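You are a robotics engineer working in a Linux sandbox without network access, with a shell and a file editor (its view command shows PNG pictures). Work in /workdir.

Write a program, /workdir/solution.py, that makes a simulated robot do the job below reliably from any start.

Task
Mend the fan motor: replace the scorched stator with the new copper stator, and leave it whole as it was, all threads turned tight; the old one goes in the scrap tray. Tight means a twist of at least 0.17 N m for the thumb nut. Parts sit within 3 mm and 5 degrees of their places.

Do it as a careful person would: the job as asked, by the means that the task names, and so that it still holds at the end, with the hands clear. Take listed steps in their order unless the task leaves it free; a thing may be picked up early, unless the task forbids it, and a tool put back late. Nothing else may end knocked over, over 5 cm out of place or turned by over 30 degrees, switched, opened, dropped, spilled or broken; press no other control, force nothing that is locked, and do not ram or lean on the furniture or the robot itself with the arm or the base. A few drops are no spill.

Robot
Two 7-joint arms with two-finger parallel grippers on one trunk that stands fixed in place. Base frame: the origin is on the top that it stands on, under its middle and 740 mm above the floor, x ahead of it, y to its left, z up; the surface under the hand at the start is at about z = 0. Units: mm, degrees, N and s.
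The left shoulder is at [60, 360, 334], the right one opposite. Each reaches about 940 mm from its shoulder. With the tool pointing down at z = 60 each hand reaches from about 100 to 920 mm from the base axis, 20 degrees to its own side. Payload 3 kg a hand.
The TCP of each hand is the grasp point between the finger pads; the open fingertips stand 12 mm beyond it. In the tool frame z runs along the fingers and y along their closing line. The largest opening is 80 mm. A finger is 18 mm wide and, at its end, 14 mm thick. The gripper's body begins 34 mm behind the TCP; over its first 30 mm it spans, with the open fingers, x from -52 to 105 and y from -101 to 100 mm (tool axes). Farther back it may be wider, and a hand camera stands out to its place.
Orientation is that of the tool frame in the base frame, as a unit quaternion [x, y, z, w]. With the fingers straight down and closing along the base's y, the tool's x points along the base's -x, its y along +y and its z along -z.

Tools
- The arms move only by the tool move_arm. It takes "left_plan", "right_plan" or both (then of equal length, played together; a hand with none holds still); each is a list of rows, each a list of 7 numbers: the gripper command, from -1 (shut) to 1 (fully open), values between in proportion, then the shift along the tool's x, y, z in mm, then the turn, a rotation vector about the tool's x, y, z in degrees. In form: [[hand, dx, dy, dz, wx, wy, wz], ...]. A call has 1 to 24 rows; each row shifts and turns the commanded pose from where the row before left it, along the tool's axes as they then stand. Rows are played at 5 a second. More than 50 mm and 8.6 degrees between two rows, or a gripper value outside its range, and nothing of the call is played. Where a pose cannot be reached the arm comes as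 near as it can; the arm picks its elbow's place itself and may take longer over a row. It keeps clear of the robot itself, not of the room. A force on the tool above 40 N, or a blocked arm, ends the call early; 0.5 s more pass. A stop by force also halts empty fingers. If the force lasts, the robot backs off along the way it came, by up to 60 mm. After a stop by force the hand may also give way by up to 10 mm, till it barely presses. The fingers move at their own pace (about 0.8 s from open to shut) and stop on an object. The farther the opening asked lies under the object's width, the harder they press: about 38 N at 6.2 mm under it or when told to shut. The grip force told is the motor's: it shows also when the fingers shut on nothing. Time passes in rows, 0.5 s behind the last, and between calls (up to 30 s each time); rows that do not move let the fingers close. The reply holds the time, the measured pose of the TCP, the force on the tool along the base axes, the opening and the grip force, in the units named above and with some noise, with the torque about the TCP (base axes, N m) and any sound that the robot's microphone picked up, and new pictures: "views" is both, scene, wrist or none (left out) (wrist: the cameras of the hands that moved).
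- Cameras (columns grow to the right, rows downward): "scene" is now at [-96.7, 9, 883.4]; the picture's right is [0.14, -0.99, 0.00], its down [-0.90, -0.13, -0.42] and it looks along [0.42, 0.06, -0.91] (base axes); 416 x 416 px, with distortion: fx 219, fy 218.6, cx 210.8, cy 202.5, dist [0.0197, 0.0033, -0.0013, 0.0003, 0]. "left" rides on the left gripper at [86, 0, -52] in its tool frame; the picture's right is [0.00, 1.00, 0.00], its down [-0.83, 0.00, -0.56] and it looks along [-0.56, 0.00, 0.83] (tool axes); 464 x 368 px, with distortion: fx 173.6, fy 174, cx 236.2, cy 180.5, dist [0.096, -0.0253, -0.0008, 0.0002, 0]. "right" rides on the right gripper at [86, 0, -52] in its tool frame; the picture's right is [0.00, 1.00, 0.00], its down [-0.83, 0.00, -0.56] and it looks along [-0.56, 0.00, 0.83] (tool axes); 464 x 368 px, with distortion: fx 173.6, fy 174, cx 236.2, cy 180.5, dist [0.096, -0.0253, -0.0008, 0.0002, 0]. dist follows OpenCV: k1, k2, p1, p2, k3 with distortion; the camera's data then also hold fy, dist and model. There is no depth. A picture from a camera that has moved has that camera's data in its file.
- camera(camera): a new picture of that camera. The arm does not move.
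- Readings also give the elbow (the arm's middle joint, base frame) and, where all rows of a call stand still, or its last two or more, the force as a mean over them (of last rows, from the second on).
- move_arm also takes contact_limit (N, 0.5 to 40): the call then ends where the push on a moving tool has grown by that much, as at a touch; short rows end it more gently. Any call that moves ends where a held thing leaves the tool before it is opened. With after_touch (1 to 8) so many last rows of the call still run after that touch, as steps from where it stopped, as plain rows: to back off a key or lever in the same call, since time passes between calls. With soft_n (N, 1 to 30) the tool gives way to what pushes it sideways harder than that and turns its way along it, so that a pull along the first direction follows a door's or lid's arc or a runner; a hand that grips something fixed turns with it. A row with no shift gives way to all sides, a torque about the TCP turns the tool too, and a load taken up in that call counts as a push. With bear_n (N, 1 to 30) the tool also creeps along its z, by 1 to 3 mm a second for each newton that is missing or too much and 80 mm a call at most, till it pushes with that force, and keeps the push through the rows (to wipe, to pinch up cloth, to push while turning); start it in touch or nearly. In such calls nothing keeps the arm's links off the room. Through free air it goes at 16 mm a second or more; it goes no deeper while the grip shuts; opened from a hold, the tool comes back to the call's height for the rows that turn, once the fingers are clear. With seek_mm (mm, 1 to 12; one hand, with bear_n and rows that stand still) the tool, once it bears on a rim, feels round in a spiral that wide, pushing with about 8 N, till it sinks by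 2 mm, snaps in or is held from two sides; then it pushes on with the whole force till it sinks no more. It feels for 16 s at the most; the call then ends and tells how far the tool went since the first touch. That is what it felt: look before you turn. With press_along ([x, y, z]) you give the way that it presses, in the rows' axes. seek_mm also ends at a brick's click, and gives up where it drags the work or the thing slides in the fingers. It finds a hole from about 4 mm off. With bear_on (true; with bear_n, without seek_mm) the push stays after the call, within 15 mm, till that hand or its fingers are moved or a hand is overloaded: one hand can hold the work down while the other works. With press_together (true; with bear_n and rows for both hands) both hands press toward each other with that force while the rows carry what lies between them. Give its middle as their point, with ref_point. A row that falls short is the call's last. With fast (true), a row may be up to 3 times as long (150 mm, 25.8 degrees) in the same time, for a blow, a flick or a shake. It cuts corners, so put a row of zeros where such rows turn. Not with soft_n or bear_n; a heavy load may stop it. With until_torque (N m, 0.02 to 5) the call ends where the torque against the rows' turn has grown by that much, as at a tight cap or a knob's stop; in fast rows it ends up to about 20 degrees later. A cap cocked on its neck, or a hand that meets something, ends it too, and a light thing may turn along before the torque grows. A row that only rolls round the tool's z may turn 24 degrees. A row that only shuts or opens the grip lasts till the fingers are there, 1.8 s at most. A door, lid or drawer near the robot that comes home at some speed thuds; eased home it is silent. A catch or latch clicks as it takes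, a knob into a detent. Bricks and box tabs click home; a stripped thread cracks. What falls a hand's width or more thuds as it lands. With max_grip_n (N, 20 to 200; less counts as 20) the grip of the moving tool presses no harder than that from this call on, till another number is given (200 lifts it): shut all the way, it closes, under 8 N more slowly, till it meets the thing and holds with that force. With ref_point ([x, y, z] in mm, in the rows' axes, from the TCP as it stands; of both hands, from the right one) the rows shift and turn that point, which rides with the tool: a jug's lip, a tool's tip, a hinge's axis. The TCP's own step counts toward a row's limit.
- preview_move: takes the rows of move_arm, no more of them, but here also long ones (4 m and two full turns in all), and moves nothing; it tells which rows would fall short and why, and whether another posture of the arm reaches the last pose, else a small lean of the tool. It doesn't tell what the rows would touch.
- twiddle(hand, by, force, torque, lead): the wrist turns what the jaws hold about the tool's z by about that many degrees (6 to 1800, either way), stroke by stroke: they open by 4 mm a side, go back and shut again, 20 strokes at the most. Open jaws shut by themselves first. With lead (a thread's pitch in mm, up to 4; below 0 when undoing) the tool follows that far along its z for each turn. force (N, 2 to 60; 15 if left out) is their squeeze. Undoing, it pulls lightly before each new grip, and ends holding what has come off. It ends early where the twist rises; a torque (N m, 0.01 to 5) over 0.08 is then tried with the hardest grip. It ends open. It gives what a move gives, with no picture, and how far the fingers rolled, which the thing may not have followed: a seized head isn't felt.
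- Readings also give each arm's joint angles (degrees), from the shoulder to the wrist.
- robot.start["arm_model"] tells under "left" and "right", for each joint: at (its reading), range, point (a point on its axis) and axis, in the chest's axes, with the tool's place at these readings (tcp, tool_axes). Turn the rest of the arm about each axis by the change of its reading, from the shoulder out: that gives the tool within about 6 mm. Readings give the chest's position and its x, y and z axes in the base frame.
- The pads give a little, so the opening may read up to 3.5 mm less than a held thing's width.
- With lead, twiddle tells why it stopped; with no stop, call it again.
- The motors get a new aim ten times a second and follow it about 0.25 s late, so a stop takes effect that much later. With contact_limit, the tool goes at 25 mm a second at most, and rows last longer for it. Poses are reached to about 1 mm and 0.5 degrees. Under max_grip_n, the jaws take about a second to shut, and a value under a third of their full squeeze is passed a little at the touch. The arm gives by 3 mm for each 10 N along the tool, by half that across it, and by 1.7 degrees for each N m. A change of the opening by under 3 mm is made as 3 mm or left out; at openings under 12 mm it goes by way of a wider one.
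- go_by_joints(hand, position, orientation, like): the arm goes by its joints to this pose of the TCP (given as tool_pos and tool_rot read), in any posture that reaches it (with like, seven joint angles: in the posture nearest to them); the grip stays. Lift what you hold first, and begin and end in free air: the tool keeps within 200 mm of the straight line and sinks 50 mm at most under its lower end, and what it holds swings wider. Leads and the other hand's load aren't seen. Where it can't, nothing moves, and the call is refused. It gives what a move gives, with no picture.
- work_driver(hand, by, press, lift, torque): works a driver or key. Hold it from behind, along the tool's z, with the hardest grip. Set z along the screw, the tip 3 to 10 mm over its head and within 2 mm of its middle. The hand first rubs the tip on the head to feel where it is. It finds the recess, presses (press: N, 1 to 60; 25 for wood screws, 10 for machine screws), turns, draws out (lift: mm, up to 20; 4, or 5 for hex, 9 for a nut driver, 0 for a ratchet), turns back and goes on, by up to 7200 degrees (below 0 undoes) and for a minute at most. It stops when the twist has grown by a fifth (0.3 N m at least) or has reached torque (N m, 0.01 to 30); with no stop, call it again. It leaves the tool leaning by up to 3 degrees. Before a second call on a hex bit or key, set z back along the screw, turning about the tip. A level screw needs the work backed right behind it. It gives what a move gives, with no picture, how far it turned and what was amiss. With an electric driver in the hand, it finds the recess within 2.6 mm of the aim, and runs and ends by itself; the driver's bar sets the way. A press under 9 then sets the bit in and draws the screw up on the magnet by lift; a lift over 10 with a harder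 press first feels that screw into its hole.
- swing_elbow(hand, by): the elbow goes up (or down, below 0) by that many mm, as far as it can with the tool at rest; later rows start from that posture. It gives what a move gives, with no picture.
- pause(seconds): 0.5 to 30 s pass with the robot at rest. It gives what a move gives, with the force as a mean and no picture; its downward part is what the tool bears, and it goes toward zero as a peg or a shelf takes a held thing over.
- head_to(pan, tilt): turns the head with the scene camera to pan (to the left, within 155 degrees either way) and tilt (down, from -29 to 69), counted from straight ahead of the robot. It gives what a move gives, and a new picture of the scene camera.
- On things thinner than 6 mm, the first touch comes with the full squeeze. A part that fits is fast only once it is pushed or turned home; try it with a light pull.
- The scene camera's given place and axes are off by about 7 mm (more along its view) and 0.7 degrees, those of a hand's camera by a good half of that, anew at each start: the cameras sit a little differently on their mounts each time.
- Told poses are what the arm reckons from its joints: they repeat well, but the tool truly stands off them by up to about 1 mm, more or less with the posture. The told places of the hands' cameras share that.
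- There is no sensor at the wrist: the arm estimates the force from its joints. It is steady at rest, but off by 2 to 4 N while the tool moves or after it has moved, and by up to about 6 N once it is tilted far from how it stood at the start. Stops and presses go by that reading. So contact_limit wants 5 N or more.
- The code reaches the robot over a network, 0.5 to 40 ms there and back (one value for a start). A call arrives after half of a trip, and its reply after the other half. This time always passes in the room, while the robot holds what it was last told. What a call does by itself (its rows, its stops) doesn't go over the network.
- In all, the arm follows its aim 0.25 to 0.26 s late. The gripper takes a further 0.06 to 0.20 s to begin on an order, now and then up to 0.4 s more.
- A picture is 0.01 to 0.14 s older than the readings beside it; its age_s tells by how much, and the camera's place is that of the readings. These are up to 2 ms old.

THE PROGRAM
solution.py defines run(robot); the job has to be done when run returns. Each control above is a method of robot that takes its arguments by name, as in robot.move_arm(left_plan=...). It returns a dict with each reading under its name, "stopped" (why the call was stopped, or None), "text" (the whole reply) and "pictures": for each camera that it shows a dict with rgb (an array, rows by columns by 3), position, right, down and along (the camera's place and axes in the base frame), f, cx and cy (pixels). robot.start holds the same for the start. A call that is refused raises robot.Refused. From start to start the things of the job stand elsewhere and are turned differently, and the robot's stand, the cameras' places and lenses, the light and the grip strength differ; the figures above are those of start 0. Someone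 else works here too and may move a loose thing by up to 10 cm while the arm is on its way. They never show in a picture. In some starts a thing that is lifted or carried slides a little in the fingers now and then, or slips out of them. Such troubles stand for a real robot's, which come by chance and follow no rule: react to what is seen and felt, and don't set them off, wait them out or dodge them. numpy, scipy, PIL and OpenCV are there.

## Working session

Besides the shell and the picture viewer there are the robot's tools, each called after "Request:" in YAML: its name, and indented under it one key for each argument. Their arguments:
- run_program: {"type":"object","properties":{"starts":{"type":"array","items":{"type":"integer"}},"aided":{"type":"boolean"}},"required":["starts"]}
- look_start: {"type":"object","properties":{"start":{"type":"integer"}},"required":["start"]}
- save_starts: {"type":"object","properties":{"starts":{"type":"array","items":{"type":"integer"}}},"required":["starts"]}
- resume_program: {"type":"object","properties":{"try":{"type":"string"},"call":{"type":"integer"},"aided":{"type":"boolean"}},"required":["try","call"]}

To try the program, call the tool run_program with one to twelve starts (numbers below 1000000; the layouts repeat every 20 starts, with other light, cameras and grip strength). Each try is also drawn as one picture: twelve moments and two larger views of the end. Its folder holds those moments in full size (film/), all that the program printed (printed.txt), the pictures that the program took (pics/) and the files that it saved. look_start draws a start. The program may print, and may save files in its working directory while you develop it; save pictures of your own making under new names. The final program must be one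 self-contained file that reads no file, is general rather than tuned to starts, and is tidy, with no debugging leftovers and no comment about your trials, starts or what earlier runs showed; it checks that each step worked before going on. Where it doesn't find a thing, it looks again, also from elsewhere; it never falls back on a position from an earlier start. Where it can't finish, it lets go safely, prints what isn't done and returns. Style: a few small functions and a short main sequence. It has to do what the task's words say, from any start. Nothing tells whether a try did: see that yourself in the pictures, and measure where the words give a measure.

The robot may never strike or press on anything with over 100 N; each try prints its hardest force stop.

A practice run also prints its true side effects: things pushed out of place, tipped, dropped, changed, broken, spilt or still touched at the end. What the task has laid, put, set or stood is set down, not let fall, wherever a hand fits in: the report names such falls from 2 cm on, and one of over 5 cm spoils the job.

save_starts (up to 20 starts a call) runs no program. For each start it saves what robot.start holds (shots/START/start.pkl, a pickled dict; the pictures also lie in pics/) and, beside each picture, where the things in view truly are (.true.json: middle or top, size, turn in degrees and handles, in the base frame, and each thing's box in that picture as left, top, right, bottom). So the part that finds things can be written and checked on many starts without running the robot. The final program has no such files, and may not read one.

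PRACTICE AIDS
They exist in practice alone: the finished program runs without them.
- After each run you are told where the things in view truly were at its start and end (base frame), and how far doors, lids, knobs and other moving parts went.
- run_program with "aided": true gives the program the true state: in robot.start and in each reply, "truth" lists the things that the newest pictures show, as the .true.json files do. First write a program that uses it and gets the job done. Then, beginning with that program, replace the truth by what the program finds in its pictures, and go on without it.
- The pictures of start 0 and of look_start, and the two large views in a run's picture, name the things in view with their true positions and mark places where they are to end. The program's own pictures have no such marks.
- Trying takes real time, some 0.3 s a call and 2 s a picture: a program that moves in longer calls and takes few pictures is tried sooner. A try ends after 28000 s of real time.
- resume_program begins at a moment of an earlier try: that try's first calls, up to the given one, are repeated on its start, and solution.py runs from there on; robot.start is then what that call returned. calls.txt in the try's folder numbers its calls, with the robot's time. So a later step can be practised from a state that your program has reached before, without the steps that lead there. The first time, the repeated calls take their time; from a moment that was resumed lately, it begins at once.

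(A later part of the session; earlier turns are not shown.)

```bash
cd /workdir && cat src/c_hand.py && cat dev/debug.py && cat dev/inject.sh dev/sum.sh dev/lg.sh dev/off.py dev/sub.py
```

```text
# ------------------------------------------------------------------ the hands

TURN_OVER = np.diag([-1.0, 1.0, -1.0, 1.0])  # from a hand's frame to the robot's tool frame, and back
PALM = (Prism(62, 202, 15, 34, 110), Prism(24, 70, 2, 44, 110, 40), Prism(76, 50, 3, 34, 80, -67))
WRIST = (disc(100, 110, 165), disc(240, 165, 260))
PALM_ROW = 318  # from this row on, a hand's picture shows its own body
NEAREST, FARTHEST = 295.0, 810.0  # where an upright hand works well, counted from its shoulder
ACROSS = 200.0  # and how near it may come to the other shoulder
ROLL = 145.0  # how far a wrist may roll to either side
LEAN = 62.0  # and how far a hand may lean
TOUCH = 7.0


def fingers(opening):
    half = round(opening / 2)
    return tuple(prism for side in (-1, 1) for prism in (Prism(18, 15, 1, -12, 6, 0, side * (half + 7.5)),
                                                         Prism(22, 28, 1, 6, 34, 0, side * (half + 19))))


def leans(stances):
    return np.abs(np.array(stances)[..., 4:]).max() > 12


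def kinship(stances, other):
    return np.exp(-norm((stances - other) / (60, 60, 300, 30, 15, 15), axis=-1) ** 2)


def body(stances):
    """The hand behind its fingers; with the wrist, if it leans in any of the stances."""
    return PALM + WRIST if leans(stances) else PALM


def ground_gap(pose, opening):
    """How far a hand can sink till its fingers touch the table or its body comes close to it."""
    return min(skin(shape, 9.0).dot(pose[2, :3]).min() + pose[2, 3] - margin
               for shape, margin in ((fingers(opening), 0), (PALM + WRIST, 5)))


class Hand:
    """One arm: where it is, what it holds, and its plain moves."""

    def __init__(self, robot, side):
        self.robot, self.side, self.sign = robot, side, 1 if side == "left" else -1
        self.shoulder = np.array([60.0, 360.0 * self.sign])
        self.mount, self.calibrated, self.barred = np.eye(4), False, []
        self.riders, self.hold, self.seen = [], None, None
        self.read(robot.start)
        self.aim, self.jaws = self.stance, 80.0

    def read(self, reply):
        self.joints, self.opening = reply[self.side + "_joint angles"], reply[self.side + "_opening"]
        self.torque = reply[self.side + "_wrist_torque"][2]
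        axes = Rotation.from_quat(reply[self.side + "_tool_rot"]).as_matrix()
        self.pose = rigid(reply[self.side + "_tool_pos"], axes) @ TURN_OVER
        self.stance = as_stance(self.pose, self.bearing(self.pose[:3, 3]) + self.sign * self.joints[6])
        return reply

    def bearing(self, place):
        return np.degrees(np.arctan2(place[1] - self.shoulder[1], place[0] - self.shoulder[0]))

    def easy_yaw(self, place):
        """The yaw at which the wrist is in the middle of its range."""
        return self.bearing(place) - 45 * self.sign

    def ease(self, places):
        """How far places lie inside the hand's working range (below 0: outside)."""
        distance = norm(places[..., :2] - self.shoulder, axis=-1)
        across = norm(places[..., :2] - self.shoulder * (1, -1), axis=-1)
        return np.min([distance - NEAREST, FARTHEST - distance, across - ACROSS], axis=0)

    def doubt(self, stances):
        """How much stances are like those that the arm has failed to reach."""
        return sum(kinship(stances, other) for other in self.barred)

    def reaches(self, stance):
        """Whether the arm, once above a stance and turned to its yaw, can get down into it."""
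        above = np.r_[stance[:2], max(self.aim[2], 150.0), stance[3], 0, 0]
        poses = [frame(*s) @ TURN_OVER for s in (self.aim, (self.aim + above) / 2, above, raised(stance, 50), stance)]
        plan = [[self.jaws / 40 - 1, *as_step(inv(before) @ after).tolist()] for before, after in zip(poses, poses[1:])]
        text = self.robot.preview_move(**{self.side + "_plan": plan})["text"]
        any_posture = "(row 1" in text or "(row 2" in text or not leans(stance)
        return "4 (row" not in text or (any_posture and "another posture" in text)

    def skin(self, opening, stances):
        """Points all over the hand and its load."""
        held = [apply(part.local, skin(part.kind.shape)) for part in self.riders]
        return np.vstack([skin(body(stances), 9.0), skin(fingers(opening), 5.0), *held])

    def play(self, rows, aim, **options):
        """Plays rows that end at aim, and makes sure that what was held is still there."""
        plan = [[self.jaws / 40 - 1, *map(float, row)] for row in rows]
        reply = self.read(self.robot.move_arm(**{self.side + "_plan": plan}, **options))
        if reply["stopped"] or "bear_n" in options or np.abs(self.stance - aim).max() > 5:
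            self.aim = self.stance
        else:  # the arm sticks a little about its aim, so a reading in free air counts only in part
            self.aim = aim + 0.25 * (self.stance - aim) * bool(self.jaws or self.riders)
        for part in self.riders:
            if self.jaws == 0 and self.opening < self.hold.width - 4.5:
                part.lose()
                self.grip(min(self.hold.width + 16.0, 80.0))
                self.go(raised(self.aim, 35), step=12.0)
                raise Setback(f"the {part.name} slipped out of the fingers")
        return reply

    def go(self, *stances, step=45.0, **options):
        """Goes straight from stance to stance; tells whether a touch or twist that was asked for ended it."""
        path = [self.aim]
        for stance in stances:
            change = stance - path[-1]
            only_rolls = norm(change[:3]) < 3 and np.abs(change[4:]).max() < 1
            count = int(max(norm(change[:3]) / step, norm(change[3:]) / (24 if only_rolls else 8))) + 1
            path += list(np.linspace(path[-1], stance, count + 1)[1:])
        poses = [frame(*stance) @ TURN_OVER for stance in path]
        rows = [as_step(inv(before) @ after) for before, after in zip(poses, poses[1:])]
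        for first in range(0, len(rows), 24):
            stopped = self.play(rows[first:first + 24], path[min(first + 24, len(rows))], **options)["stopped"]
            if stopped and ("contact_limit" in options or "until_torque" in options):
                return True
            if stopped:
                self.barred.append(path[-1])
                self.go(path[max(np.argmin(norm(path - self.aim, axis=1)) - 2, 0)], contact_limit=30)
                raise Setback(f"the {self.side} hand was stopped: {stopped}")
        if np.abs(self.stance - path[-1]).max() > 5 and "bear_n" not in options:
            self.barred.append(path[-1])
            raise OutOfReach(f"the {self.side} hand fell short of {path[-1].round()}")
        return False

    def feel(self, stance, step=2.0):
        """Goes gently towards a stance; tells whether something is in the way, felt twice over."""
        return all(self.go(stance, step=step, contact_limit=TOUCH) for _ in range(2))

    def grip(self, opening, **options):
        if opening != self.jaws:
            self.jaws = opening
            self.play([np.zeros(6)], self.aim, **options)

    def view(self):
        """A new picture of the hand's camera, with the hand's own parts masked."""
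        view = View(self.play([np.zeros(6)], self.aim, views="wrist")["pictures"][self.side], self.mount)
        view.free[PALM_ROW:] = 0
        view.hide(fingers(self.opening), self.pose, 1)
        return view

    def plain_posture(self, stance):
        """The joint angles for an upright stance with the elbow straight above the forearm."""
        out, up = norm(stance[:2] - self.shoulder) - 88, stance[2] - 127
        upper, fore, span = 326.6, 392.8, np.clip(np.hypot(out, up), 213, 715)
        lean = np.degrees(np.arctan2(out, up) - np.arccos((upper ** 2 + span ** 2 - fore ** 2) / (2 * upper * span)))
        bend = np.degrees(np.arccos((span ** 2 - upper ** 2 - fore ** 2) / (2 * upper * fore)))
        bearing = self.bearing(stance)
        return np.array([-self.sign * bearing, lean - 14.6, 0, bend + 26.7, 0, 167.9 - lean - bend,
                         self.sign * (stance[3] - bearing)])

    def swing(self, stance, shoulder=0.0):
        """Goes to a stance high in free air: by the joints into the plain posture, or with the shoulder turned."""
        orientation = Rotation.from_matrix((frame(*stance) @ TURN_OVER)[:3, :3]).as_quat().tolist()
        like = self.plain_posture(stance) + (shoulder, 0, -shoulder, 0, 0, 0, 0)
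        try:
            self.read(self.robot.go_by_joints(hand=self.side, position=stance[:3].tolist(), orientation=orientation,
                                              like=like.tolist()))
            self.aim = self.stance
        except self.robot.Refused:
            self.go(stance)

    def unwind(self, most):
        """Tells whether the arm was twisted too far to move and feel well; if so, rises into the plain posture."""
        twisted = max(abs(self.joints[2]), abs(self.joints[4])) > most
        if twisted:
            above = raised(self.aim, max(220 - self.aim[2], 0))
            with suppress(OutOfReach):
                self.go(above, step=35.0)
            self.swing(np.r_[above[:4], 0, 0])
        return twisted


# ======== development logging ========
import time as _time, traceback as _tb, functools as _ft
np.set_printoptions(suppress=True, precision=2, linewidth=200)
_L = open('log.txt', 'w'); _S = dict(t=0, truth={}, n=0, bench=None, cpu=_time.process_time())
def _log(*a):
    print('%6.1f #%d' % (_S['t'], _S['n']), *a, file=_L, flush=True)
_NAMES = {'collar': 'thrust collar', 'motor': 'motor base', 'new stator': 'copper stator', 'bracket': 'bearing bracket'}
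_HALF = {'collar': 5, 'motor': 52, 'new stator': 20, 'scorched stator': 20, 'rotor': 53, 'bracket': 24.3, 'thumb nut': 7, 'rotor block': 10, 'scrap tray': 11, 'leaflet': 0}
def _err(thing, pose=None):
    pose = thing.pose if pose is None else pose
    c = apply(pose, np.array([0, 0, _HALF[thing.name]]))
    ts = [t for t in _S['truth'] if t['name'] == _NAMES.get(thing.name, thing.name) and 'centre' in t]
    if not ts: return '-'
    t = min(ts, key=lambda t: norm(c - t['centre']))
    return 'err %s yaw %.1f tilt %s' % (np.round(c - t['centre'], 1), wrap(as_stance(pose)[3] - t['yaw'], thing.kind.period) if thing.kind.period else 0, t['tilt'])
class _Spy:
    def __init__(s, robot): s._r = robot; s.start = robot.start; s.Refused = robot.Refused
    def __getattr__(s, name):
        def call(**kw):
            _S['n'] += 1
            rep = getattr(s._r, name)(**kw); _S['t'] = rep.get('time_s', _S['t'])
            if rep.get('pictures') and 'truth' in rep: _S['truth'] = rep['truth']
            extra = [l[:150] for l in rep['text'].split('\n') if not l.startswith(('left_', 'right_', 'chest', 'head pan', 'time_s', 'left joints', 'right joints', 'stops so far', 'picture', 'scene', 'left:', 'right:'))]
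            side = 'left' if 'left_plan' in kw or kw.get('hand') == 'left' else 'right'
            if name == 'preview_move' and 'fall short' in rep['text']:
                _log('   . preview', rep['text'][rep['text'].index('fall short') + 12:][:230])
            if name not in ('camera', 'head_to', 'preview_move'):
                opts = {k: v for k, v in kw.items() if not k.endswith('_plan') and k not in ('position', 'orientation', 'like')}
                st = as_stance(rigid(rep[side + '_tool_pos'], Rotation.from_quat(rep[side + '_tool_rot']).as_matrix()) @ TURN_OVER)
                _log('   .', side[0], name[:4], len(kw.get(side + '_plan', [])), opts or '', st.round(1).tolist(), 'o', rep[side + '_opening'], 'F', rep[side + '_contact_force'], 'Tz', rep[side + '_wrist_torque'][2], 'q', [int(q) for q in rep[side + '_joint angles']], extra or '')
            return rep
        return call
def _wrap(name, after=None, before=None):
    f = globals()[name]
    @_ft.wraps(f)
    def g(*a, **k):
        if before: before(*a, **k)
        r = f(*a, **k)
        if after: after(r, *a, **k)
        return r
    globals()[name] = g
_fits = []
_wrap('refine', lambda r, *a, **k: _fits.append(r[1]))
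_wrap('spot', lambda r, view, thing, *a: _log('spot', thing.name, r, np.round(_fits, 2), as_stance(thing.pose)[:4].round(1), _err(thing)), lambda *a: _fits.clear())
_wrap('pick_out', lambda r, view, thing, *a: _log('pick_out', thing.name, r, np.round(_fits, 2), as_stance(thing.pose).round(1), _err(thing)), lambda *a: _fits.clear())
_wrap('seen_in_hand', lambda r, view, hand, part, *a: _log('inhand', part.name, 'fit %.2f' % r[1], 'seen', as_stance(r[0]).round(1), 'kept', as_stance(part.local).round(1), _err(part)))
_wrap('calibrate', lambda r, bench, hand: _log('mount', hand.side, as_step(hand.mount).round(2)))
_wrap('survey', lambda r, bench: _log('survey', bench.hand.side, [(t.name, as_stance(t.pose)[[0, 1, 3]].round().tolist()) for t in bench.standing()]))
_wrap('stroke_range', lambda r, *a: _log('range', np.round(r)))
_wrap('lower', lambda r, hand, stance, seek: _log('lower', r, (hand.stance - stance).round(1)))
_wrap('persist', before=lambda step, *a: _log('STEP', step.__name__, [getattr(x, 'name', x) for x in a[1:]], 'cpu %.0f' % (_time.process_time() - _S['cpu'])))
def _lost(bench, part):
    _log('LOST', part.name, 'at', (inv(bench.motor.pose) @ part.pose)[:3, 3].round().tolist())
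def _found(r, bench, part):
    _log('FOUND', part.name, getattr(part.host, 'name', None), apply(inv(bench.motor.pose), part.middle).round().tolist(), 'tilt %.0f' % tilt_of(part.pose), 'fit %.2f' % _S.get('fit', 0), _err(part))
_wrap('find', before=_lost, after=_found)
def _located(r, views, part, heights, near, spread, seats):
    _S['fit'] = r[2]; pose = r[0].pose @ r[1] if r[0] else r[1]
    _log('locate', part.name, len(views), spread, getattr(r[0], 'name', None), as_stance(pose).round(1).tolist(), 'fit %.2f' % r[2], _err(part, pose))
_wrap('locate', after=_located)
_wrap('shut_on', lambda r, hand, part, grip, *a: grip is not part.kind.grip and _log('ODD', part.name, grip.width, hand.stance.round().tolist(), 'o', hand.opening, 'rest %.0f' % tilt_of(best_rest(part, inv(grip.pose), grip.width))))
import pickle as _pk
_vi = View.__init__
def _view_init(s, picture, *a): _vi(s, picture, *a); s.picture = picture
View.__init__ = _view_init
_bi = Bench.__init__
def _bench_init(s, robot): _bi(s, robot); _S['bench'] = s
Bench.__init__ = _bench_init
def _state():
    b = _S['bench']; every = b.things + b.hands
    return dict(things=[(t.name, every.index(t.host) if t.host else None, t.local, t.lost) for t in b.things], clutter=b.clutter, pan=b.pan, truth=_S['truth'],
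                hands=[(h.side, h.aim, h.pose, h.opening, h.jaws, h.mount, h.barred, h.hold and tuple(h.hold)) for h in b.hands])
def _dump(name, **more): _pk.dump(dict(_state(), **more), open('%s_%04d.pkl' % (name, _S['n']), 'wb'))
_hv = Hand.view
def _hand_view(s):
    v = _hv(s); v.hand = (s.pose, s.opening); return v
Hand.view = _hand_view
_wrap('locate', before=lambda views, part, heights, near, spread, seats: _dump('loc%d' % spread, part=_S['bench'].things.index(part), near=near, spread=spread, views=[({k: v.picture[k] for k in v.picture}, v.mount, v.hand) for v in views]))
_wrap('best_grip', lambda r, bench, hand, part: r or (_log('NOGRIP', part.name), _dump('nogrip', part=bench.things.index(part))))
_print = print
def print(*a, **k):
    _print(*a, **k)
    if 'file' not in k:
        _log('PRINT', *a); _dump('setback')
        if 'I do not find' in a[0]: raise RuntimeError('stopping early')
_run = run
def run(robot):
    try: _run(_Spy(robot))
    except Exception:
        _log(_tb.format_exc()); raise
    _log('END cpu %.0f' % (_time.process_time() - _S['cpu']))
#!/bin/sh
# inject.sh SALT MOST 'ODDS' 'FAR'
cd /workdir; ./build.sh debug; printf 'SALT = %s\nMOST = %s\nODDS = %s\nFAR = %s\n' "$1" "$2" "$3" "${4:-(20, 260)}" >> solution.py; cat dev/x30.py >> solution.py; python3 -m py_compile solution.py
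#!/bin/sh
# sum.sh RUN : the setbacks of each start
for d in /workdir/runs/$1_start*; do echo "== $(basename $d): $(grep -c ' STEP ' $d/log.txt) steps; $(tail -1 $d/log.txt | cut -c1-60)"; grep -v '   \. ' $d/log.txt | grep 'PRINT\|NOGRIP\|ODD\|INJECT\|FOUND\|Error\|lower False' | sed -e 's/  */ /g' -e 's/, / /g' -e 's/PRINT Trying again: /! /' -e 's/\.0\b//g' -e 's/Not done.*//' | cut -c1-${W:-150} | head -${N:-14}; done
#!/bin/sh
# lg.sh run_start from to [all]
awk -v a=$2 -v b=$3 '{n=$0; sub(/^ *[0-9.]+ #/,"",n); n=n+0; if (n>=a && n<=b) print}' /workdir/runs/$1/log.txt | { [ -n "$4" ] && cat || grep -v '   \. '; } | sed -e "s/the force on the tool changed by as much as was asked; the commanded.*/TOUCH/" -e "s/; the commanded pose.*//" -e "s/{'contact_limit': 7.0}/cl/" -e "s/{'views': 'wrist'}/pic/" -e "s/{'max_grip_n': 200}/grip/" -e 's/   \. / /' -e 's/  */ /g' -e 's/, / /g' -e 's/ (right hand)//' -e 's/ (left hand)//'| cut -c1-${W:-190}
import pickle, sys, time
for f in ('a_shapes', 'b_vision', 'c_hand', 'd_bench', 'e_job'): exec(compile(open(f'/workdir/src/{f}.py').read(), f, 'exec'))
np.set_printoptions(suppress=True, precision=1, linewidth=200)
class Fake:
    class Refused(Exception): pass
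    def __init__(s, n): s.start = pickle.load(open(f'/workdir/shots/{n}/start.pkl', 'rb'))
    def preview_move(s, **k): return {'text': ''}
def from_truth(n):
    import json
    t = {t['name']: t for t in json.load(open(f'/workdir/shots/{n}/pics/000_scene.true.json'))['things'] if 'centre' in t}
    b = Bench(Fake(n))
    for th, name in ((b.motor, 'motor base'), (b.block, 'rotor block'), (b.new, 'copper stator'), (b.tray, 'scrap tray')):
        th.local = frame(*t[name]['centre'][:2], 0, t[name]['yaw']) if name in t else frame(300, -600)
    b.leaflet.local = frame(900, 0); b.pan = -45
    return b
def restore(path):
    d = pickle.load(open(path if path.startswith('/') else '/workdir/runs/' + path, 'rb')); b = Bench(Fake(0))
    b.hands.sort(key=lambda h: h.side != d['hands'][0][0]); every = b.things + b.hands
    for t, (name, host, local, lost) in zip(b.things, d['things']): t.rest_on(None if host is None else every[host], local); t.lost = lost
    b.clutter, b.pan = d['clutter'], d['pan']
    for h, (side, aim, pose, opening, jaws, mount, barred, hold) in zip(b.hands, d['hands']):
        h.aim = h.stance = aim; h.pose, h.opening, h.jaws, h.mount, h.barred, h.hold = pose, opening, jaws, mount, barred, hold and Grip(*hold)
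    return b, d
def views_of(b, d):
    out = []
    for pic, mount, (pose, opening) in d['views']:
        v = View(pic, mount); v.free[PALM_ROW:] = 0; v.hide(fingers(opening), pose, 1); v.account_for(b.standing(), b.things[d['part']]); out.append(v)
    return out
def sub(p, old, new):
    p='/workdir/'+{'a':'src/a_shapes.py','b':'src/b_vision.py','c':'src/c_hand.py','d':'src/d_bench.py','e':'src/e_job.py','f':'src/f_main.py','g':'dev/debug.py'}.get(p,p)
    s=open(p).read(); assert s.count(old)==1, (p, old, s.count(old)); open(p,'w').write(s.replace(old,new))
def between(p, a, b, new):
    p='/workdir/'+{'a':'src/a_shapes.py','b':'src/b_vision.py','c':'src/c_hand.py','d':'src/d_bench.py','e':'src/e_job.py','f':'src/f_main.py','g':'dev/debug.py'}.get(p,p)
    s=open(p).read(); i=s.index(a); j=s.index(b,i) if b else len(s); open(p,'w').write(s[:i]+new+s[j:])
```

```bash
cd /workdir && cat src/a_shapes.py
```

```text
"""Mend the fan motor: take it apart, swap its stator and put it together again.

Lengths are in mm and angles in degrees. A pose is a 4 x 4 matrix; a stance is a hand's x, y, z, yaw,
pitch and roll. A hand's own frame has z up, away from the fingertips, and its camera on the -x side.
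"""
from collections import namedtuple
from contextlib import suppress
from functools import cached_property, lru_cache
from itertools import chain, cycle, islice, product

import cv2
import numpy as np
from numpy.linalg import inv, norm
from scipy.linalg import null_space
from scipy.ndimage import maximum_filter1d
from scipy.spatial.transform import Rotation


class Setback(Exception):
    """A step did not work; it may be tried again."""


class OutOfReach(Setback):
    """An arm fell short of where it was to go."""


# ------------------------------------------------------------------ geometry

def frame(x=0.0, y=0.0, z=0.0, yaw=0.0, pitch=0.0, roll=0.0):
    return rigid((x, y, z), Rotation.from_euler("ZYX", (yaw, pitch, roll), degrees=True).as_matrix())


def rigid(position, axes):
    pose = np.tile(np.eye(4), (*np.shape(axes)[:-2], 1, 1))
    pose[..., :3, 3], pose[..., :3, :3] = position, axes
    return pose


def nudge(step):
    """The pose that shifts by step[:3] and turns by the rotation vector step[3:]."""
    return rigid(step[..., :3], Rotation.from_rotvec(step[..., 3:], degrees=True).as_matrix())


def as_step(pose):
    return np.r_[pose[:3, 3], Rotation.from_matrix(pose[:3, :3]).as_rotvec(degrees=True)]


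def as_stance(pose, near_yaw=0.0):
    yaw, pitch, roll = Rotation.from_matrix(pose[:3, :3]).as_euler("ZYX", degrees=True)
    return np.r_[pose[:3, 3], near_yaw + wrap(yaw - near_yaw), pitch, roll]


def apply(pose, points):
    """The points as a pose places them; for a stack of poses, a stack of such points."""
    return points @ pose[..., :3, :3].swapaxes(-1, -2) + (pose[:, None, :3, 3] if pose.ndim > 2 else pose[:3, 3])


def tilt_of(pose):
    return np.degrees(np.arccos(np.clip(pose[..., 2, 2], -1, 1)))


def spun(pose, yaw):
    """The pose turned about the vertical through its origin."""
    return rigid(pose[:3, 3], frame(yaw=yaw)[:3, :3] @ pose[:3, :3])


def raised(stance, height):
    return stance + (0, 0, height, 0, 0, 0)


def wrap(angle, period=360.0):
    return (angle + period / 2) % period - period / 2


# A shape is a tuple of upright prisms with rounded corners. A "hole" is cut out of those before it,
# and a "blunt" prism takes up room but shows no sharp edges.
Prism = namedtuple("Prism", "length width corner z0 z1 x y sort", defaults=(0.0, 0.0, "sharp"))


def disc(diameter, z0, z1, x=0.0, y=0.0, sort="sharp"):
    return Prism(diameter, diameter, diameter / 2, z0, z1, x, y, sort)


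def outline(prism, spacing):
    """Points round a prism and their outward normals, seen from above."""
    a, b, r = prism.length / 2 - prism.corner, prism.width / 2 - prism.corner, prism.corner
    n = max(int(1.6 * r / spacing), 3 if a + b == 0 else int(r > 1))
    points, normals = [], []
    for k, (sx, sy) in enumerate(((1, 1), (-1, 1), (-1, -1), (1, -1))):
        turn = (k + (np.arange(n) + 0.5) / max(n, 1)) * np.pi / 2
        arc = np.c_[np.cos(turn), np.sin(turn)]
        start, side = np.array([sx * a, sy * b]), np.array([-(sx + sy) * a, (sx - sy) * b])
        out = np.array([sx - sy, sx + sy]) / 2
        m = int(norm(side) / spacing)
        points += [start + r * arc, start + r * out + np.outer((np.arange(m) + 0.5) / max(m, 1), side)]
        normals += [arc, np.tile(out, (m, 1))]
    return np.vstack(points) + (prism.x, prism.y), np.vstack(normals)


def outside(prism, points):
    """How far points lie outside a prism (below 0: inside)."""
    dx = np.maximum(np.abs(points[..., 0] - prism.x) - (prism.length / 2 - prism.corner), 0)
    dy = np.maximum(np.abs(points[..., 1] - prism.y) - (prism.width / 2 - prism.corner), 0)
    dz = np.abs(points[..., 2] - (prism.z0 + prism.z1) / 2) - (prism.z1 - prism.z0) / 2
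    return np.maximum(np.sqrt(dx * dx + dy * dy) - prism.corner, dz)


def gaps(shape, points):
    return np.min([outside(prism, points) for prism in shape], axis=0)


def filled(shape, points):
    solid = np.zeros(points.shape[:-1], bool)
    for prism in shape:
        solid = solid & (outside(prism, points) > 0.2) if prism.sort == "hole" else solid | (outside(prism, points) < -0.2)
    return solid


@lru_cache(maxsize=None)
def skin(shape, spacing=3.5):
    """Points all over the outside of a shape."""
    points, rise = [], min(10, 3 * spacing)
    for prism in shape:
        rim = outline(prism, spacing)[0]
        x, y = np.meshgrid(*(np.arange(low, high, spacing) for low, high in zip(rim.min(0), rim.max(0))))
        face = np.c_[x.ravel(), y.ravel(), np.full(x.size, (prism.z0 + prism.z1) / 2)]
        face = face[outside(prism, face) < 0, :2]
        layers = [(rim, z) for z in np.linspace(prism.z0, prism.z1, 2 + int((prism.z1 - prism.z0) / rise))]
        points += [np.c_[xy, np.full(len(xy), z)] for xy, z in layers + [(face, prism.z0), (face, prism.z1)]]
    points = np.vstack(points)
    return points[filled(shape, points[:, None] + list(product((-0.6, 0.6), repeat=3))).any(1)]


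def middle_of(shape):
    return np.array([0, 0, max(prism.z1 for prism in shape) / 2])


def edges(shape, eye, spacing):
    """Points and directions of a shape's rims, and of its sides as they stand out for an eye."""
    points, ways = [], []
    for prism in (prism for prism in shape if prism.sort != "blunt"):
        rim, normal = outline(prism, spacing)
        for z in (prism.z0, prism.z1):
            points.append(np.c_[rim, np.full(len(rim), z)])
            ways.append(np.c_[-normal[:, 1], normal[:, 0], np.zeros(len(rim))])
        rim, ahead = outline(prism, 0.5)[0], np.array([prism.x, prism.y]) - eye[:2]
        bearing = np.arctan2((rim - eye[:2]) @ (-ahead[1], ahead[0]), (rim - eye[:2]) @ ahead)
        z = np.arange(prism.z0 + spacing / 2, prism.z1 - 1, spacing)
        if prism.sort == "sharp" and np.ptp(bearing) < 2.5:
            for k in (bearing.argmin(), bearing.argmax()):
                points.append(np.c_[np.tile(rim[k], (len(z), 1)), z])
                ways.append(np.tile((0.0, 0.0, 1.0), (len(z), 1)))
    return np.vstack(points), np.vstack(ways)


# ------------------------------------------------------------------ the things of the job

# Each shape stands on z = 0 and looks the same when turned by its period (0: it is round). A grip is a pose
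# of the hand on it and the width that the jaws then read; pinches are further grips for when it has fallen.
# Rolled about its x it can rest at each of its tilts, and settles there if let go within its sway of them.
Kind = namedtuple("Kind", "shape colour period grip pinches tilts sway", defaults=(None, (), (0,), 0))
Grip = namedtuple("Grip", "pose width")
STUDS = (-48.0, 48.0)
NUT_SEAT, NUT_FREE = 94.2, 100.8  # the height of a thumb nut when it is tight, and when it leaves the thread
BASE = Kind((Prism(124, 92, 2, 0, 15.3), *(Prism(23, 18, 0.5, 15.3, 21, x) for x in (-44.5, 44.5)),
             Prism(66.8, 66.8, 1, 15.3, 40), Prism(57.6, 57.6, 0.5, 35, 40, sort="hole"),
             disc(47.5, 15.3, 35, sort="hole"), disc(20, 15.3, 24), disc(9, 15.3, 24, sort="hole"),
             *(disc(10.3, 21, 88, x) for x in STUDS), *(disc(6, 88, 104, x) for x in STUDS)),
            "blue", 180, Grip(frame(z=108), 26))
STATOR = Kind((disc(47, 0, 39.5, sort="blunt"), Prism(56, 56, 5.6, 9.2, 31.7)), "copper", 90,
              Grip(frame(-10, 0, 27), 56), tuple(Grip(frame(z=z), 56) for z in (20, 27)), (0, 90), 15)
SCORCHED = STATOR._replace(colour="black")
ROTOR = Kind((disc(7.5, 0, 19), disc(30.4, 19, 39.7), disc(13.5, 39.7, 59), disc(44, 50, 51.5), disc(7.5, 59, 106)),
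             "grey", 0, Grip(frame(z=86), 8), (Grip(frame(z=29), 30), *(Grip(frame(z=z), 8) for z in (6, 74, 86, 96))), (0, 78))
COLLAR = Kind((disc(17.5, 0, 10.5), disc(8.8, 0, 10.5, sort="hole")), "brass", 0,
              Grip(frame(z=13.5), 17.5), (Grip(frame(z=5), 17.5), Grip(frame(z=8), 17.5)), (0, 90), 24)
BRACKET = Kind((*(Prism(8, 19, 0.5, 0, 30, x) for x in (-29, 29)), Prism(120, 40, 8.3, 30, 36), disc(26, 36, 48.5),
                disc(10, 30, 48.5, sort="hole"), *(disc(7.6, 30, 36, x, sort="hole") for x in STUDS)), "grey", 180,
               Grip(frame(z=35.5), 40),
               (Grip(frame(z=46, yaw=90), 26), *(Grip(frame(x, 0, 12, yaw=90), 8) for x in (-29, 29))), (0, 90, 180), 6)
NUT = Kind((disc(16, 0, 5.2), disc(23.6, 5.2, 14.2), disc(6.5, 0, 14.2, sort="hole")), "brass", 0,
           Grip(frame(z=16), 23), (Grip(frame(z=8), 23), Grip(frame(z=11), 23)), (0, 54, 90, 180), 21)
BLOCK = Kind((Prism(70.2, 70.2, 3.5, 0, 20), disc(9.4, 2, 20, sort="hole")), "tan", 90, Grip(frame(z=18), 70))
TRAY = Kind((Prism(115, 115, 3, 0, 22), Prism(109, 109, 1, 4, 22, sort="hole")), "red", 90, Grip(frame(0, 56, 20), 3))
LEAFLET = Kind((Prism(420, 304, 1, -1, 0),), "cream", 360, tilts=(60.5,))


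class Thing:
    """A thing that rests on the table, or on a host (another thing or a hand) with which it moves."""

    def __init__(self, name, kind, host=None, local=np.eye(4)):
        self.name, self.kind, self.host, self.riders, self.lost = name, kind, None, [], False
        self.rest_on(host, local)

    def rest_on(self, host, local):
        if self.host:
            self.host.riders.remove(self)
        if host:
            host.riders.append(self)
        self.host, self.local = host, local

    def lose(self):
        """Notes that this thing, and what rode on it, has to be looked for."""
        for member in self.members():
            member.rest_on(None, member.pose)
            member.lost = True

    @property
    def pose(self):
        return self.host.pose @ self.local if self.host else self.local

    @property
    def root(self):
        return self.host.root if isinstance(self.host, Thing) else self

    @property
    def radius(self):
        return norm(skin(self.kind.shape)[:, :2], axis=1).max()

    @property
    def middle(self):
        return apply(self.pose, middle_of(self.kind.shape))

    def members(self):
        return [self] + [member for rider in self.riders for member in rider.members()]

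    def skin(self, spacing=3.5):
        return np.vstack([apply(member.pose, skin(member.kind.shape, spacing)) for member in self.members()])

    def grounded(self, pose):
        """The pose, raised or lowered till the thing rests on the table."""
        return frame(z=-apply(pose, skin(self.kind.shape))[:, 2].min()) @ pose

    def seen_edges(self, eye, spacing):
        """The edges of this thing and its riders that an eye sees, all in this thing's frame."""
        places = {member: inv(self.pose) @ member.pose for member in self.root.members()}
        found = [(places[member], *edges(member.kind.shape, apply(inv(places[member]), eye), spacing))
                 for member in self.members()]
        points = np.vstack([apply(place, points) for place, points, _ in found])
        ways = np.vstack([ways @ place[:3, :3].T for place, _, ways in found])
        for steps in (np.r_[1.0, 2.0, 4.0], np.r_[3.0, 5:12, 12:100:2.5]):
            sight = (eye - points) / norm(eye - points, axis=1, keepdims=True)
            rays = points[:, None] + sight[:, None] * steps[:, None]
            hidden = [filled(member.kind.shape, apply(inv(place), rays)).any(1) for member, place in places.items()]
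            points, ways = points[~np.any(hidden, axis=0)], ways[~np.any(hidden, axis=0)]
        return points, ways
```

```bash
cd /workdir && cat src/b_vision.py
```

```text
# ------------------------------------------------------------------ seeing

Sighting = namedtuple("Sighting", "view points pixels normals weights")
STANDING = (20, 20, 0.7, 0.01, 0.01, 20)  # how far a thing on the table may be off: shifts, then turns
LOOSE = (20, 20, 6, 1, 1, 20)
SEATED = (0.5, 0.5, 0.5, 0.5, 0.5, 0.5)
MOUNT = (3, 3, 6, 0.5, 0.5, 0.5)
FIXED = (1e-4,) * 6
CELL = 4.0
TABLE = np.moveaxis(np.mgrid[-80:720:CELL, -700:700:CELL, :1], 0, -1)[:, :, 0]
# The least and the most hue, saturation and brightness, with the table taken as a grey of brightness 1.
COLOURS = {"blue": ((190, 0.17, 0.3), (225, 1, 2)), "brass": ((36, 0.33, 0.3), (60, 1, 4)),
           "copper": ((5, 0.17, 0.3), (27, 1, 4)), "tan": ((27, 0.28, 0.7), (44, 0.65, 4)),
           "red": ((-15, 0.4, 0.5), (5, 1, 4)), "grey": ((-60, 0, 0), (300, 0.25, 9)),
           "cream": ((25, 0.06, 0.85), (75, 0.25, 9)), "black": ((-60, 0, 0), (300, 1, 0.5))}


def cells(points):
    index = np.round((points[..., :2] - TABLE[0, 0, :2]) / CELL).astype(int)
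    return tuple(np.moveaxis(np.clip(index, 0, np.subtract(TABLE.shape[:2], 1)), -1, 0))


def relief(points):
    """How high points reach over each of the table's cells."""
    heights = np.zeros(TABLE.shape[:2], np.float32)
    np.maximum.at(heights, cells(points), points[:, 2])
    return heights


def sample(image, pixels, how=cv2.INTER_LINEAR):
    flat = pixels.reshape(-1, 2).astype(np.float32)
    values = cv2.remap(image, np.resize(flat, (len(flat) // 1024 + 1, 1024, 2)), None, how)
    return values.reshape(-1, *image.shape[2:])[:len(flat)].reshape(*pixels.shape[:-1], *image.shape[2:])


class View:
    """A picture with its camera; mount is how the camera truly sits, seen from where it is said to be."""

    def __init__(self, picture, mount=np.eye(4)):
        self.rgb = cv2.GaussianBlur(picture["rgb"].astype(np.float32), (0, 0), 0.6)
        self.told = rigid(picture["position"], np.c_[picture["right"], picture["down"], picture["along"]])
        self.mount = mount
        self.focal = np.array([picture["f"], picture.get("fy", picture["f"])])
        self.middle = np.array([picture["cx"], picture["cy"]])
        self.dist = picture.get("dist", np.zeros(5))
        self.free = np.pad(np.ones(np.subtract(self.rgb.shape[:2], 8), np.uint8), 4)
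        self.depth = np.full(self.free.shape, 1e5, np.float32)
        r, g, b = np.moveaxis(self.rgb, 2, 0)
        tones = np.dstack([(r + g + b) / 3, r - b, (r + b) / 2 - g])
        level = cv2.GaussianBlur(tones[..., 0], (0, 0), 4)[..., None] + 25
        self.du, self.dv = (cv2.Scharr(tones, -1, k, 1 - k) / 32 / level for k in (1, 0))
        uu, vv, uv = (self.du ** 2).sum(2), (self.dv ** 2).sum(2), (self.du * self.dv).sum(2)
        faint = max(0.015 ** 2, 4 * np.median(uu + vv))
        self.grain = np.dstack([uu - vv, 2 * uv]) / (uu + vv + faint)[..., None]

    @property
    def eye(self):
        return (self.told @ self.mount)[:3, 3]

    def project(self, points, mount_step=np.zeros(6)):
        seen = apply(inv(self.told @ self.mount @ nudge(mount_step)), points)
        x, y = np.moveaxis(seen[..., :2] / np.maximum(seen[..., 2:], 1.0), -1, 0)
        k1, k2, p1, p2, k3 = self.dist
        rr = np.minimum(x * x + y * y, 3.0)
        scale = 1 + rr * (k1 + rr * (k2 + rr * k3))
        u = x * scale + 2 * p1 * x * y + p2 * (rr + 2 * x * x)
        v = y * scale + 2 * p2 * x * y + p1 * (rr + 2 * y * y)
        return np.clip(np.stack([u, v], -1) * self.focal + self.middle, -9999, 9999)

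    def hide(self, shape, pose, margin=2):
        for prism in (prism for prism in shape if prism.sort != "hole"):
            rim = outline(prism, 5.0)[0]
            corners = apply(pose, np.vstack([np.c_[rim, np.full(len(rim), z)] for z in (prism.z0, prism.z1)]))
            corners = corners[(corners - self.eye) @ self.told[:3, 2] > 1]
            if len(corners):
                hull = cv2.convexHull(np.round(self.project(corners)).astype(np.int32))
                cv2.fillConvexPoly(self.free, hull, 0)
                cv2.polylines(self.free, [hull], True, 0, 2 * margin + 1)

    def hide_thing(self, thing, margin=2):
        for member in thing.members():
            self.hide(member.kind.shape, member.pose, margin)

    def spots(self, points):
        return tuple(np.clip(np.round(self.project(points)[:, ::-1]).astype(int), 0, np.subtract(self.free.shape, 1)).T)

    def in_sight(self, points):
        return norm(points - self.eye, axis=-1) < self.depth[self.spots(points)] + 6

    def account_for(self, things, sought):
        """Notes what the known things hide, and masks their edges; all of those that might pass for what is sought."""
        points = np.vstack([thing.skin(1.2) for thing in things])
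        np.minimum.at(self.depth, self.spots(points), norm(points - self.eye, axis=1))
        self.depth = cv2.erode(self.depth, np.ones((3, 3))) * self.free
        for thing in things:
            if sought.kind.colour != "brass":
                self.free[self.spots(apply(thing.pose, self.expect(thing, thing.pose, 1.0)[0]))] = 0
            for member in thing.members():
                if member.kind is LEAFLET or member.kind.colour == sought.kind.colour:
                    self.hide(member.kind.shape, member.pose @ frame(y=25 * (member.kind is LEAFLET)), 1)
        self.free = cv2.erode(self.free, np.ones((3, 3)))

    @cached_property
    def colours(self):
        """Hue, saturation and brightness of each pixel, with the table taken as a grey of brightness 1."""
        table = self.spots(TABLE[norm(TABLE - (260, 0, 0), axis=-1) < 330])
        bare = self.rgb[table][self.free[table] > 0]
        colours = cv2.cvtColor(self.rgb / (np.median(bare, axis=0) if len(bare) else np.float32(100)), cv2.COLOR_RGB2HSV)
        colours[..., 0] = wrap(colours[..., 0] - 120) + 120
        return colours

    def coloured(self, name):
        return cv2.inRange(self.colours, *np.float64(COLOURS[name])) // 255

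    def from_above(self, mask, height):
        """Which of the table's cells show a mask of the picture, at a height over the table."""
        return sample(np.uint8(mask & self.free), self.project(TABLE + (0, 0, height)), cv2.INTER_NEAREST)

    def pixel_size(self, pose):
        return norm(self.eye - pose[:3, 3]) / self.focal[0]

    def expect(self, thing, pose, spacing):
        """A thing's edge points (in its own frame), their pixels, and the edges' normals in the picture."""
        points, ways = thing.seen_edges(apply(inv(pose), self.eye), max(2.0, spacing * self.pixel_size(pose)))
        points, ways = (lines[self.in_sight(apply(pose, points))] for lines in (points, ways))
        pixels = self.project(apply(pose, points))
        along = self.project(apply(pose, points + 0.1 * ways)) - pixels
        return points, pixels, along[:, ::-1] * (1, -1) / np.maximum(norm(along, axis=1, keepdims=True), 1e-9)

    def agreement(self, pixels, normals):
        """From 0 to 1: how well the picture has edges that run as expected."""
        doubled = np.c_[normals[:, 0] ** 2 - normals[:, 1] ** 2, 2 * normals[:, 0] * normals[:, 1]]
        free = sample(self.free, pixels, cv2.INTER_NEAREST)
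        total = ((sample(self.grain, pixels) * doubled).sum(-1) * free).sum(-1)
        return total / np.maximum(free.sum(-1), max(0.4 * len(normals), 1))

    def fit(self, thing, pose):
        return self.agreement(*self.expect(thing, pose, 2.0)[1:])

    def sighting(self, thing, pose, reach):
        """For each edge point, the best edge in the picture within reach pixels."""
        points, pixels, normals = self.expect(thing, pose, 2.0)
        steps = np.arange(-reach - 0.5, reach + 0.6, 0.5)
        line = pixels[:, None] + steps[:, None] * normals[:, None]
        slopes = [sample(slope, line, cv2.INTER_CUBIC) for slope in (self.du, self.dv)]
        strength = norm(slopes[0] * normals[:, None, :1] + slopes[1] * normals[:, None, 1:], axis=-1)
        peak = (strength[:, 1:-1] >= strength[:, :-2]) & (strength[:, 1:-1] > strength[:, 2:])
        best = 1 + (peak * np.sqrt(strength[:, 1:-1]) * np.exp(-0.5 * (steps[1:-1] / reach) ** 2)).argmax(1)
        before, top, after = (strength[np.arange(len(best)), best + k] for k in (-1, 0, 1))
        shift = steps[best] + np.clip(0.25 * (after - before) / np.maximum(2 * top - before - after, 1e-9), -1, 1)
        weights = peak.any(1) * top ** 2 / (top ** 2 + 0.04 ** 2) * sample(self.free, pixels, cv2.INTER_NEAREST)
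        return Sighting(self, points, pixels + shift[:, None] * normals, normals, weights * 40 / max(weights.sum(), 40))


def solve(sightings, pose, pivot, slack, mount_slack=FIXED, tolerance=0.4):
    """The pose, moved about a pivot, and the step of the camera's mount that explain the sightings best."""
    def moved(steps):
        return pivot @ nudge(steps[:6]) @ inv(pivot) @ pose

    def misses(steps):
        return np.concatenate([((s.view.project(apply(moved(steps), s.points), steps[6:]) - s.pixels)
                                * s.normals).sum(1) for s in sightings])

    steps, prior = np.zeros(12), (0.4 / np.r_[slack, mount_slack]) ** 2
    miss = misses(steps)
    slope = np.array([misses(0.01 * unit) - miss for unit in np.eye(12)]).T / 0.01
    for width in tolerance * np.array([30, 10, 3, 1.5, 1, 1, 1]):
        weights = np.concatenate([s.weights for s in sightings]) / (1 + (miss / width) ** 2)
        weighed = slope.T * weights
        steps = steps - np.linalg.solve(weighed @ slope + np.diag(prior), weighed @ miss + prior * steps)
        miss = misses(steps)
    return moved(steps), steps[6:]


def refine(views, thing, start, slack=STANDING, pivot=None):
    """The pose near start at which a thing's edges fit the pictures, and how well they fit."""
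    pivot, pose = frame(*start[:3, 3]) if pivot is None else pivot, start
    if not thing.kind.period and abs(start[2, 2]) > 0.95:
        slack = (*slack[:5], 0.01)
    for reach in (3.0, 2.0, 1.2):
        pose = solve([view.sighting(thing, pose, reach) for view in views], start, pivot, slack, FIXED, 0.3 * reach)[0]
    return pose, np.mean([view.fit(thing, pose) for view in views])


def search(view, thing, guess, reach, spread):
    """The pose that fits best within reach (along x, y and z) of the guess and a spread of yaw to either side."""
    step = 1.5 * view.pixel_size(guess)
    shifts = step * np.mgrid[tuple(slice(-int(far / step), int(far / step) + 1) for far in reach)].reshape(3, -1).T
    yaw_step = np.degrees(1.5 * step / thing.radius)
    count, best = int(spread / yaw_step + 0.5), (-1.0, guess)
    for yaw in yaw_step * np.arange(-count, count + 1):
        pose = spun(guess, yaw)
        points, _, normals = view.expect(thing, pose, 4.0)
        scores = view.agreement(view.project(apply(pose, points) + shifts[:, None]), normals)
        if scores.max() > best[0]:
            best = scores.max(), frame(*shifts[scores.argmax()]) @ pose
    return best[1]


def kernel(radius):
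    return cv2.getStructuringElement(cv2.MORPH_ELLIPSE, (2 * int(radius / CELL + 0.5) + 1,) * 2)


def patches(view, thing, top):
    """The middles of the patches that have a thing's colour and about its size."""
    mask = view.from_above(view.coloured(thing.kind.colour), 20.0 if thing.kind is BASE else top / 2)
    mask = cv2.morphologyEx(mask, cv2.MORPH_CLOSE, kernel(min(0.4 * thing.radius, 25)))
    _, _, stats, middles = cv2.connectedComponentsWithStats(mask)
    share = stats[:, cv2.CC_STAT_AREA] * CELL ** 2 / thing.radius ** 2
    return [TABLE[0, 0] + (CELL * row, CELL * column, 0)
            for (column, row), size in zip(middles[1:], share[1:]) if 0.12 < size < 9]


def detect(view, thing, near):
    """The likeliest pose in which a picture shows a thing standing on the table by itself, if there is one."""
    rest = thing.grounded(frame(yaw=-90, roll=thing.kind.tilts[0]))
    reach, spread = 8 + min(0.6 * thing.radius, 70), 40 if thing.kind is LEAFLET else thing.kind.period / 2
    vivid, best = view.from_above(view.colours[..., 1] > 0.3, 10), (0.22, None)
    middles = patches(view, thing, apply(rest, skin(thing.kind.shape))[:, 2].max())
    for middle in sorted(middles, key=lambda middle: norm(middle[:2] - near))[:6]:
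        pose, fit = refine([view], thing, search(view, thing, frame(*middle) @ rest, (reach, reach, 0), spread))
        around = np.abs(norm(TABLE[..., :2] - pose[:2, 3], axis=-1) - thing.radius - 25) < 12
        merit = fit - vivid[around].sum() / max(around.sum(), 1) - max(norm(pose[:2, 3] - near) - 150, 0) / 1200
        best = max(best, (merit, pose), key=lambda entry: entry[0])
    return best[1]


# ------------------------------------------------------------------ seeing a part that lies anyhow

CHANCE = np.random.default_rng(0)
SIDES = np.array([frame(yaw=137.5 * k, pitch=np.degrees(np.arcsin(z)))[:3, 0]
                  for k, z in enumerate(np.linspace(-0.993, 0.993, 150))])  # directions spread evenly all round
FLAT, ANYHOW = np.array([1, 1, 0.05, 0, 0, 1]), np.ones(6)  # the shifts and turns that a pose is free to make


@lru_cache(maxsize=None)
def aspects(shape):
    """A shape as seen from each of the sides: 64 points on its edges, their ways, and 64 points round its contour."""
    found, middle = [], middle_of(shape)
    for side in SIDES:
        lines, plane = np.hstack(Thing("", Kind(shape, None, 0)).seen_edges(middle + 200 * side, 2.0)), null_space([side])
        hull = cv2.convexHull(np.float32((skin(shape, 2.0) - middle) @ plane))[:, 0]
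        run = np.cumsum(norm(hull - np.roll(hull, 1, axis=0), axis=1))
        contour = np.array([np.interp(np.arange(64) / 64, run / run[-1], axis, period=1) for axis in hull.T])
        found.append(np.c_[lines[np.linspace(0, len(lines) - 1, 64).astype(int)], middle + (plane @ contour).T])
    return np.split(CHANCE.permutation(found, axis=1), 3, axis=-1)


def traces(view, kind, blur):
    """Layers of a picture: its unexplained edges near a part's colour and that colour, blurred; and its depth."""
    mask, reach = view.coloured(kind.colour), 29 if kind is STATOR else 5
    weights = 0.3 + 0.7 * cv2.dilate(mask, np.ones((reach, reach)))
    layers = np.float32(np.dstack([view.grain * weights[..., None], mask]) * view.free[..., None])
    return np.dstack([cv2.GaussianBlur(layers, (0, 0), blur), view.depth])


def likeness(views, fields, kind, poses, count):
    """For each of many poses, how well so many of a part's edges agree with the traces in the pictures."""
    (points, ways, contours), middle, total, seen = aspects(kind.shape), middle_of(kind.shape), 0, 0
    for view, field in zip(views, fields):
        side = ((np.einsum("nij,ni->nj", poses[:, :3, :3], view.eye - poses[:, :3, 3]) - middle) @ SIDES.T).argmax(1)
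        placed = apply(poses, points[side, :count])
        pixels = view.project(placed)
        du, dv = np.moveaxis(view.project(apply(poses, points[side, :count] + ways[side, :count])) - pixels, -1, 0)
        cos, sin, _, depth = np.moveaxis(sample(field, pixels, cv2.INTER_NEAREST), -1, 0)
        agreement = (cos * (dv * dv - du * du) - sin * 2 * du * dv) / (du * du + dv * dv + 1e-9)
        if kind.colour == "brass":  # its shine makes false edges, so what counts most is that its colour fills it
            rim, centre = (view.project(apply(poses, local)) for local in (contours[side, :count], middle[None]))
            inner, outer = (sample(field, centre + scale * (rim - centre))[..., 2] for scale in (0.9, 1.2))
            agreement = (agreement + 3 * (inner - outer)) / 4
        in_sight = norm(placed - view.eye, axis=-1) < depth + 6
        total, seen = total + (in_sight * agreement).sum(1), seen + in_sight.sum(1)
    return total / np.maximum(seen, 0.7 * count * len(views))


def tumbles(kind, heights, near, spread, anyhow, count=8000):
    """Poses in which a part may have come down on the heights: at one of its tilts, or anyhow."""
    lowest = np.cos(np.radians(min(180, kind.tilts[-1] + 25)))
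    tilts = np.degrees(np.arccos(CHANCE.uniform(lowest, 1, count))) if anyhow else CHANCE.choice(kind.tilts, count)
    angles = np.c_[CHANCE.uniform(0, 360, count), tilts, anyhow * CHANCE.uniform(0, 360, count)]
    poses = rigid(np.c_[CHANCE.normal(near, spread, (count, 2)), np.zeros(count)],
                  Rotation.from_euler("ZXZ", angles, degrees=True).as_matrix()) @ frame(*-middle_of(kind.shape))
    points = apply(poses, CHANCE.choice(skin(kind.shape), 120))
    poses[:, 2, 3] += (heights[cells(points)] - points[..., 2]).max(1)
    return poses


def snags(seat, count=8000):
    """Poses in which a part may be caught, askew, above its seat."""
    steps = CHANCE.normal(0, (5, 5, 20, 14, 14, 14), (count, 6))
    return seat @ nudge(np.c_[steps[:, :2], np.abs(steps[:, 2]), steps[:, 3:]])


def climb(views, kind, batches, freedom):
    """Takes the likeliest poses of each batch and improves them by small chance steps; returns the best."""
    fields = [traces(view, kind, 2.5) for view in views]
    poses = np.vstack([batch[np.argsort(-likeness(views, fields, kind, batch, 20))[:100]] for batch in batches])
    lever = np.r_[1, 1, 1, [85 / norm(skin(kind.shape) - middle_of(kind.shape), axis=1).max()] * 3]
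    for blur, stride in zip(np.geomspace(2.8, 0.6, 10), np.geomspace(4, 0.5, 10)):
        brood = 8 if len(poses) > 500 else 24
        steps = CHANCE.normal(0, stride, (len(poses) * brood, 6)) * CHANCE.random((len(poses) * brood, 1))
        steps[::brood] = 0
        poses = np.repeat(poses, brood, axis=0)
        pivots = rigid(apply(poses, middle_of(kind.shape)[None])[:, 0], np.tile(np.eye(3), (len(poses), 1, 1)))
        poses = pivots @ nudge(steps * freedom * lever) @ inv(pivots) @ poses
        fields = [traces(view, kind, blur) for view in views]
        scores = likeness(views, fields, kind, poses, 32 if brood == 8 else 64).reshape(-1, brood)
        best = np.argsort(-scores.max(1))[:int(0.6 * len(scores)) + 1]
        poses = poses[best * brood + scores.argmax(1)[best]]
    return poses[0]


def locate(views, part, heights, near, spread, seats):
    """A fallen part's likeliest host and pose, and how well that fits. Table and seats are believed more readily."""
    kind, seated = part.kind, [host.pose @ seat for host, seat in seats]
    flat = climb(views, kind, (tumbles(kind, 0 * heights, near, spread, False) for _ in range(20)), FLAT)
    anyhow = climb(views, kind, chain((tumbles(kind, heights, near, 0.7 * spread, True) for _ in range(30)),
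                                      (snags(pose) for pose in islice(cycle(seated), 8))), ANYHOW)
    poses = [refine(views, part, anyhow, (3, 3, 3, 6, 6, 6))[0], refine(views, part, part.grounded(flat))[0],
             *(refine(views, part, pose, SEATED)[0] for pose in seated)]
    fits = likeness(views, [traces(view, kind, 0.6) for view in views], kind, np.array(poses), 64)
    apart = [norm(apply(pose, middle_of(kind.shape)) - apply(anyhow, middle_of(kind.shape))) for pose in seated]
    best = np.argmax(fits + [0, 0.04, *(0.3 if distance < 4 else 0.08 for distance in apart)])
    return (*(seats[best - 2] if best > 1 else (None, poses[best])), fits[best])
```

```bash
cd /workdir && cp -r src src_v034 && grep -v '   \. ' runs/034_start19/log.txt | grep -n 'STEP\|PRINT\|range\|survey\|spot motor' | cut -c1-170 | head -50; ls runs | grep start19
```

```text
6:  15.3 #6 survey right [('leaflet', [480.0, 159.0, -88.0]), ('scrap tray', [239.0, -118.0, -90.0]), ('motor', [47.0, 166.0, -18.0]), ('rotor block', [307.0, 319.0, -89.
7:  15.3 #6 STEP make_room [] cpu 4
14:  64.0 #31 spot motor True [0.83] [ 46.6 166.4  -0.  -19. ] err [-0.4 -0.6 -0. ] yaw 0.0 tilt 0
18: 111.9 #55 spot motor True [0.64] [ 46.5 166.8  -0.8 -18.8] err [-0.5 -0.2 -0.8] yaw 0.2 tilt 0
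19: 117.1 #59 spot motor True [0.62] [ 46.3 167.   -0.7 -18.9] err [-0.7  0.  -0.7] yaw 0.1 tilt 0
20: 127.2 #65 spot motor True [0.59] [ 45.7 127.4  -0.5   6.8] err [-0.3 -0.6 -0.5] yaw -1.2 tilt 0
21: 127.2 #65 STEP take_off ['thumb nut'] cpu 10
22: 127.2 #65 range [217. 247.]
23: 139.5 #76 spot motor True [0.78] [ 45.8 127.1   0.1   7.9] err [-0.2 -0.9  0.1] yaw -0.1 tilt 0
24: 143.6 #79 spot motor True [0.66] [ 45.6 127.3  -0.    7.8] err [-0.4 -0.7 -0. ] yaw -0.2 tilt 0
25: 400.2 #370 PRINT Trying again: the thumb nut does not come off.
26: 423.3 #380 PRINT Trying again: there is no room to turn the nut.
27: 430.8 #383 PRINT Trying again: there is no room to turn the nut.
28: 438.1 #386 PRINT Trying again: there is no room to turn the nut.
29: 445.4 #389 PRINT Giving up: there is no room to turn the nut. Not done: take a thumb nut off; take a thumb nut off; take the bracket off; stand the rotor in its block
023_start19
024_start19
025_start19
026_start19
030_start19
032_start19
033_start19
034_start19
```

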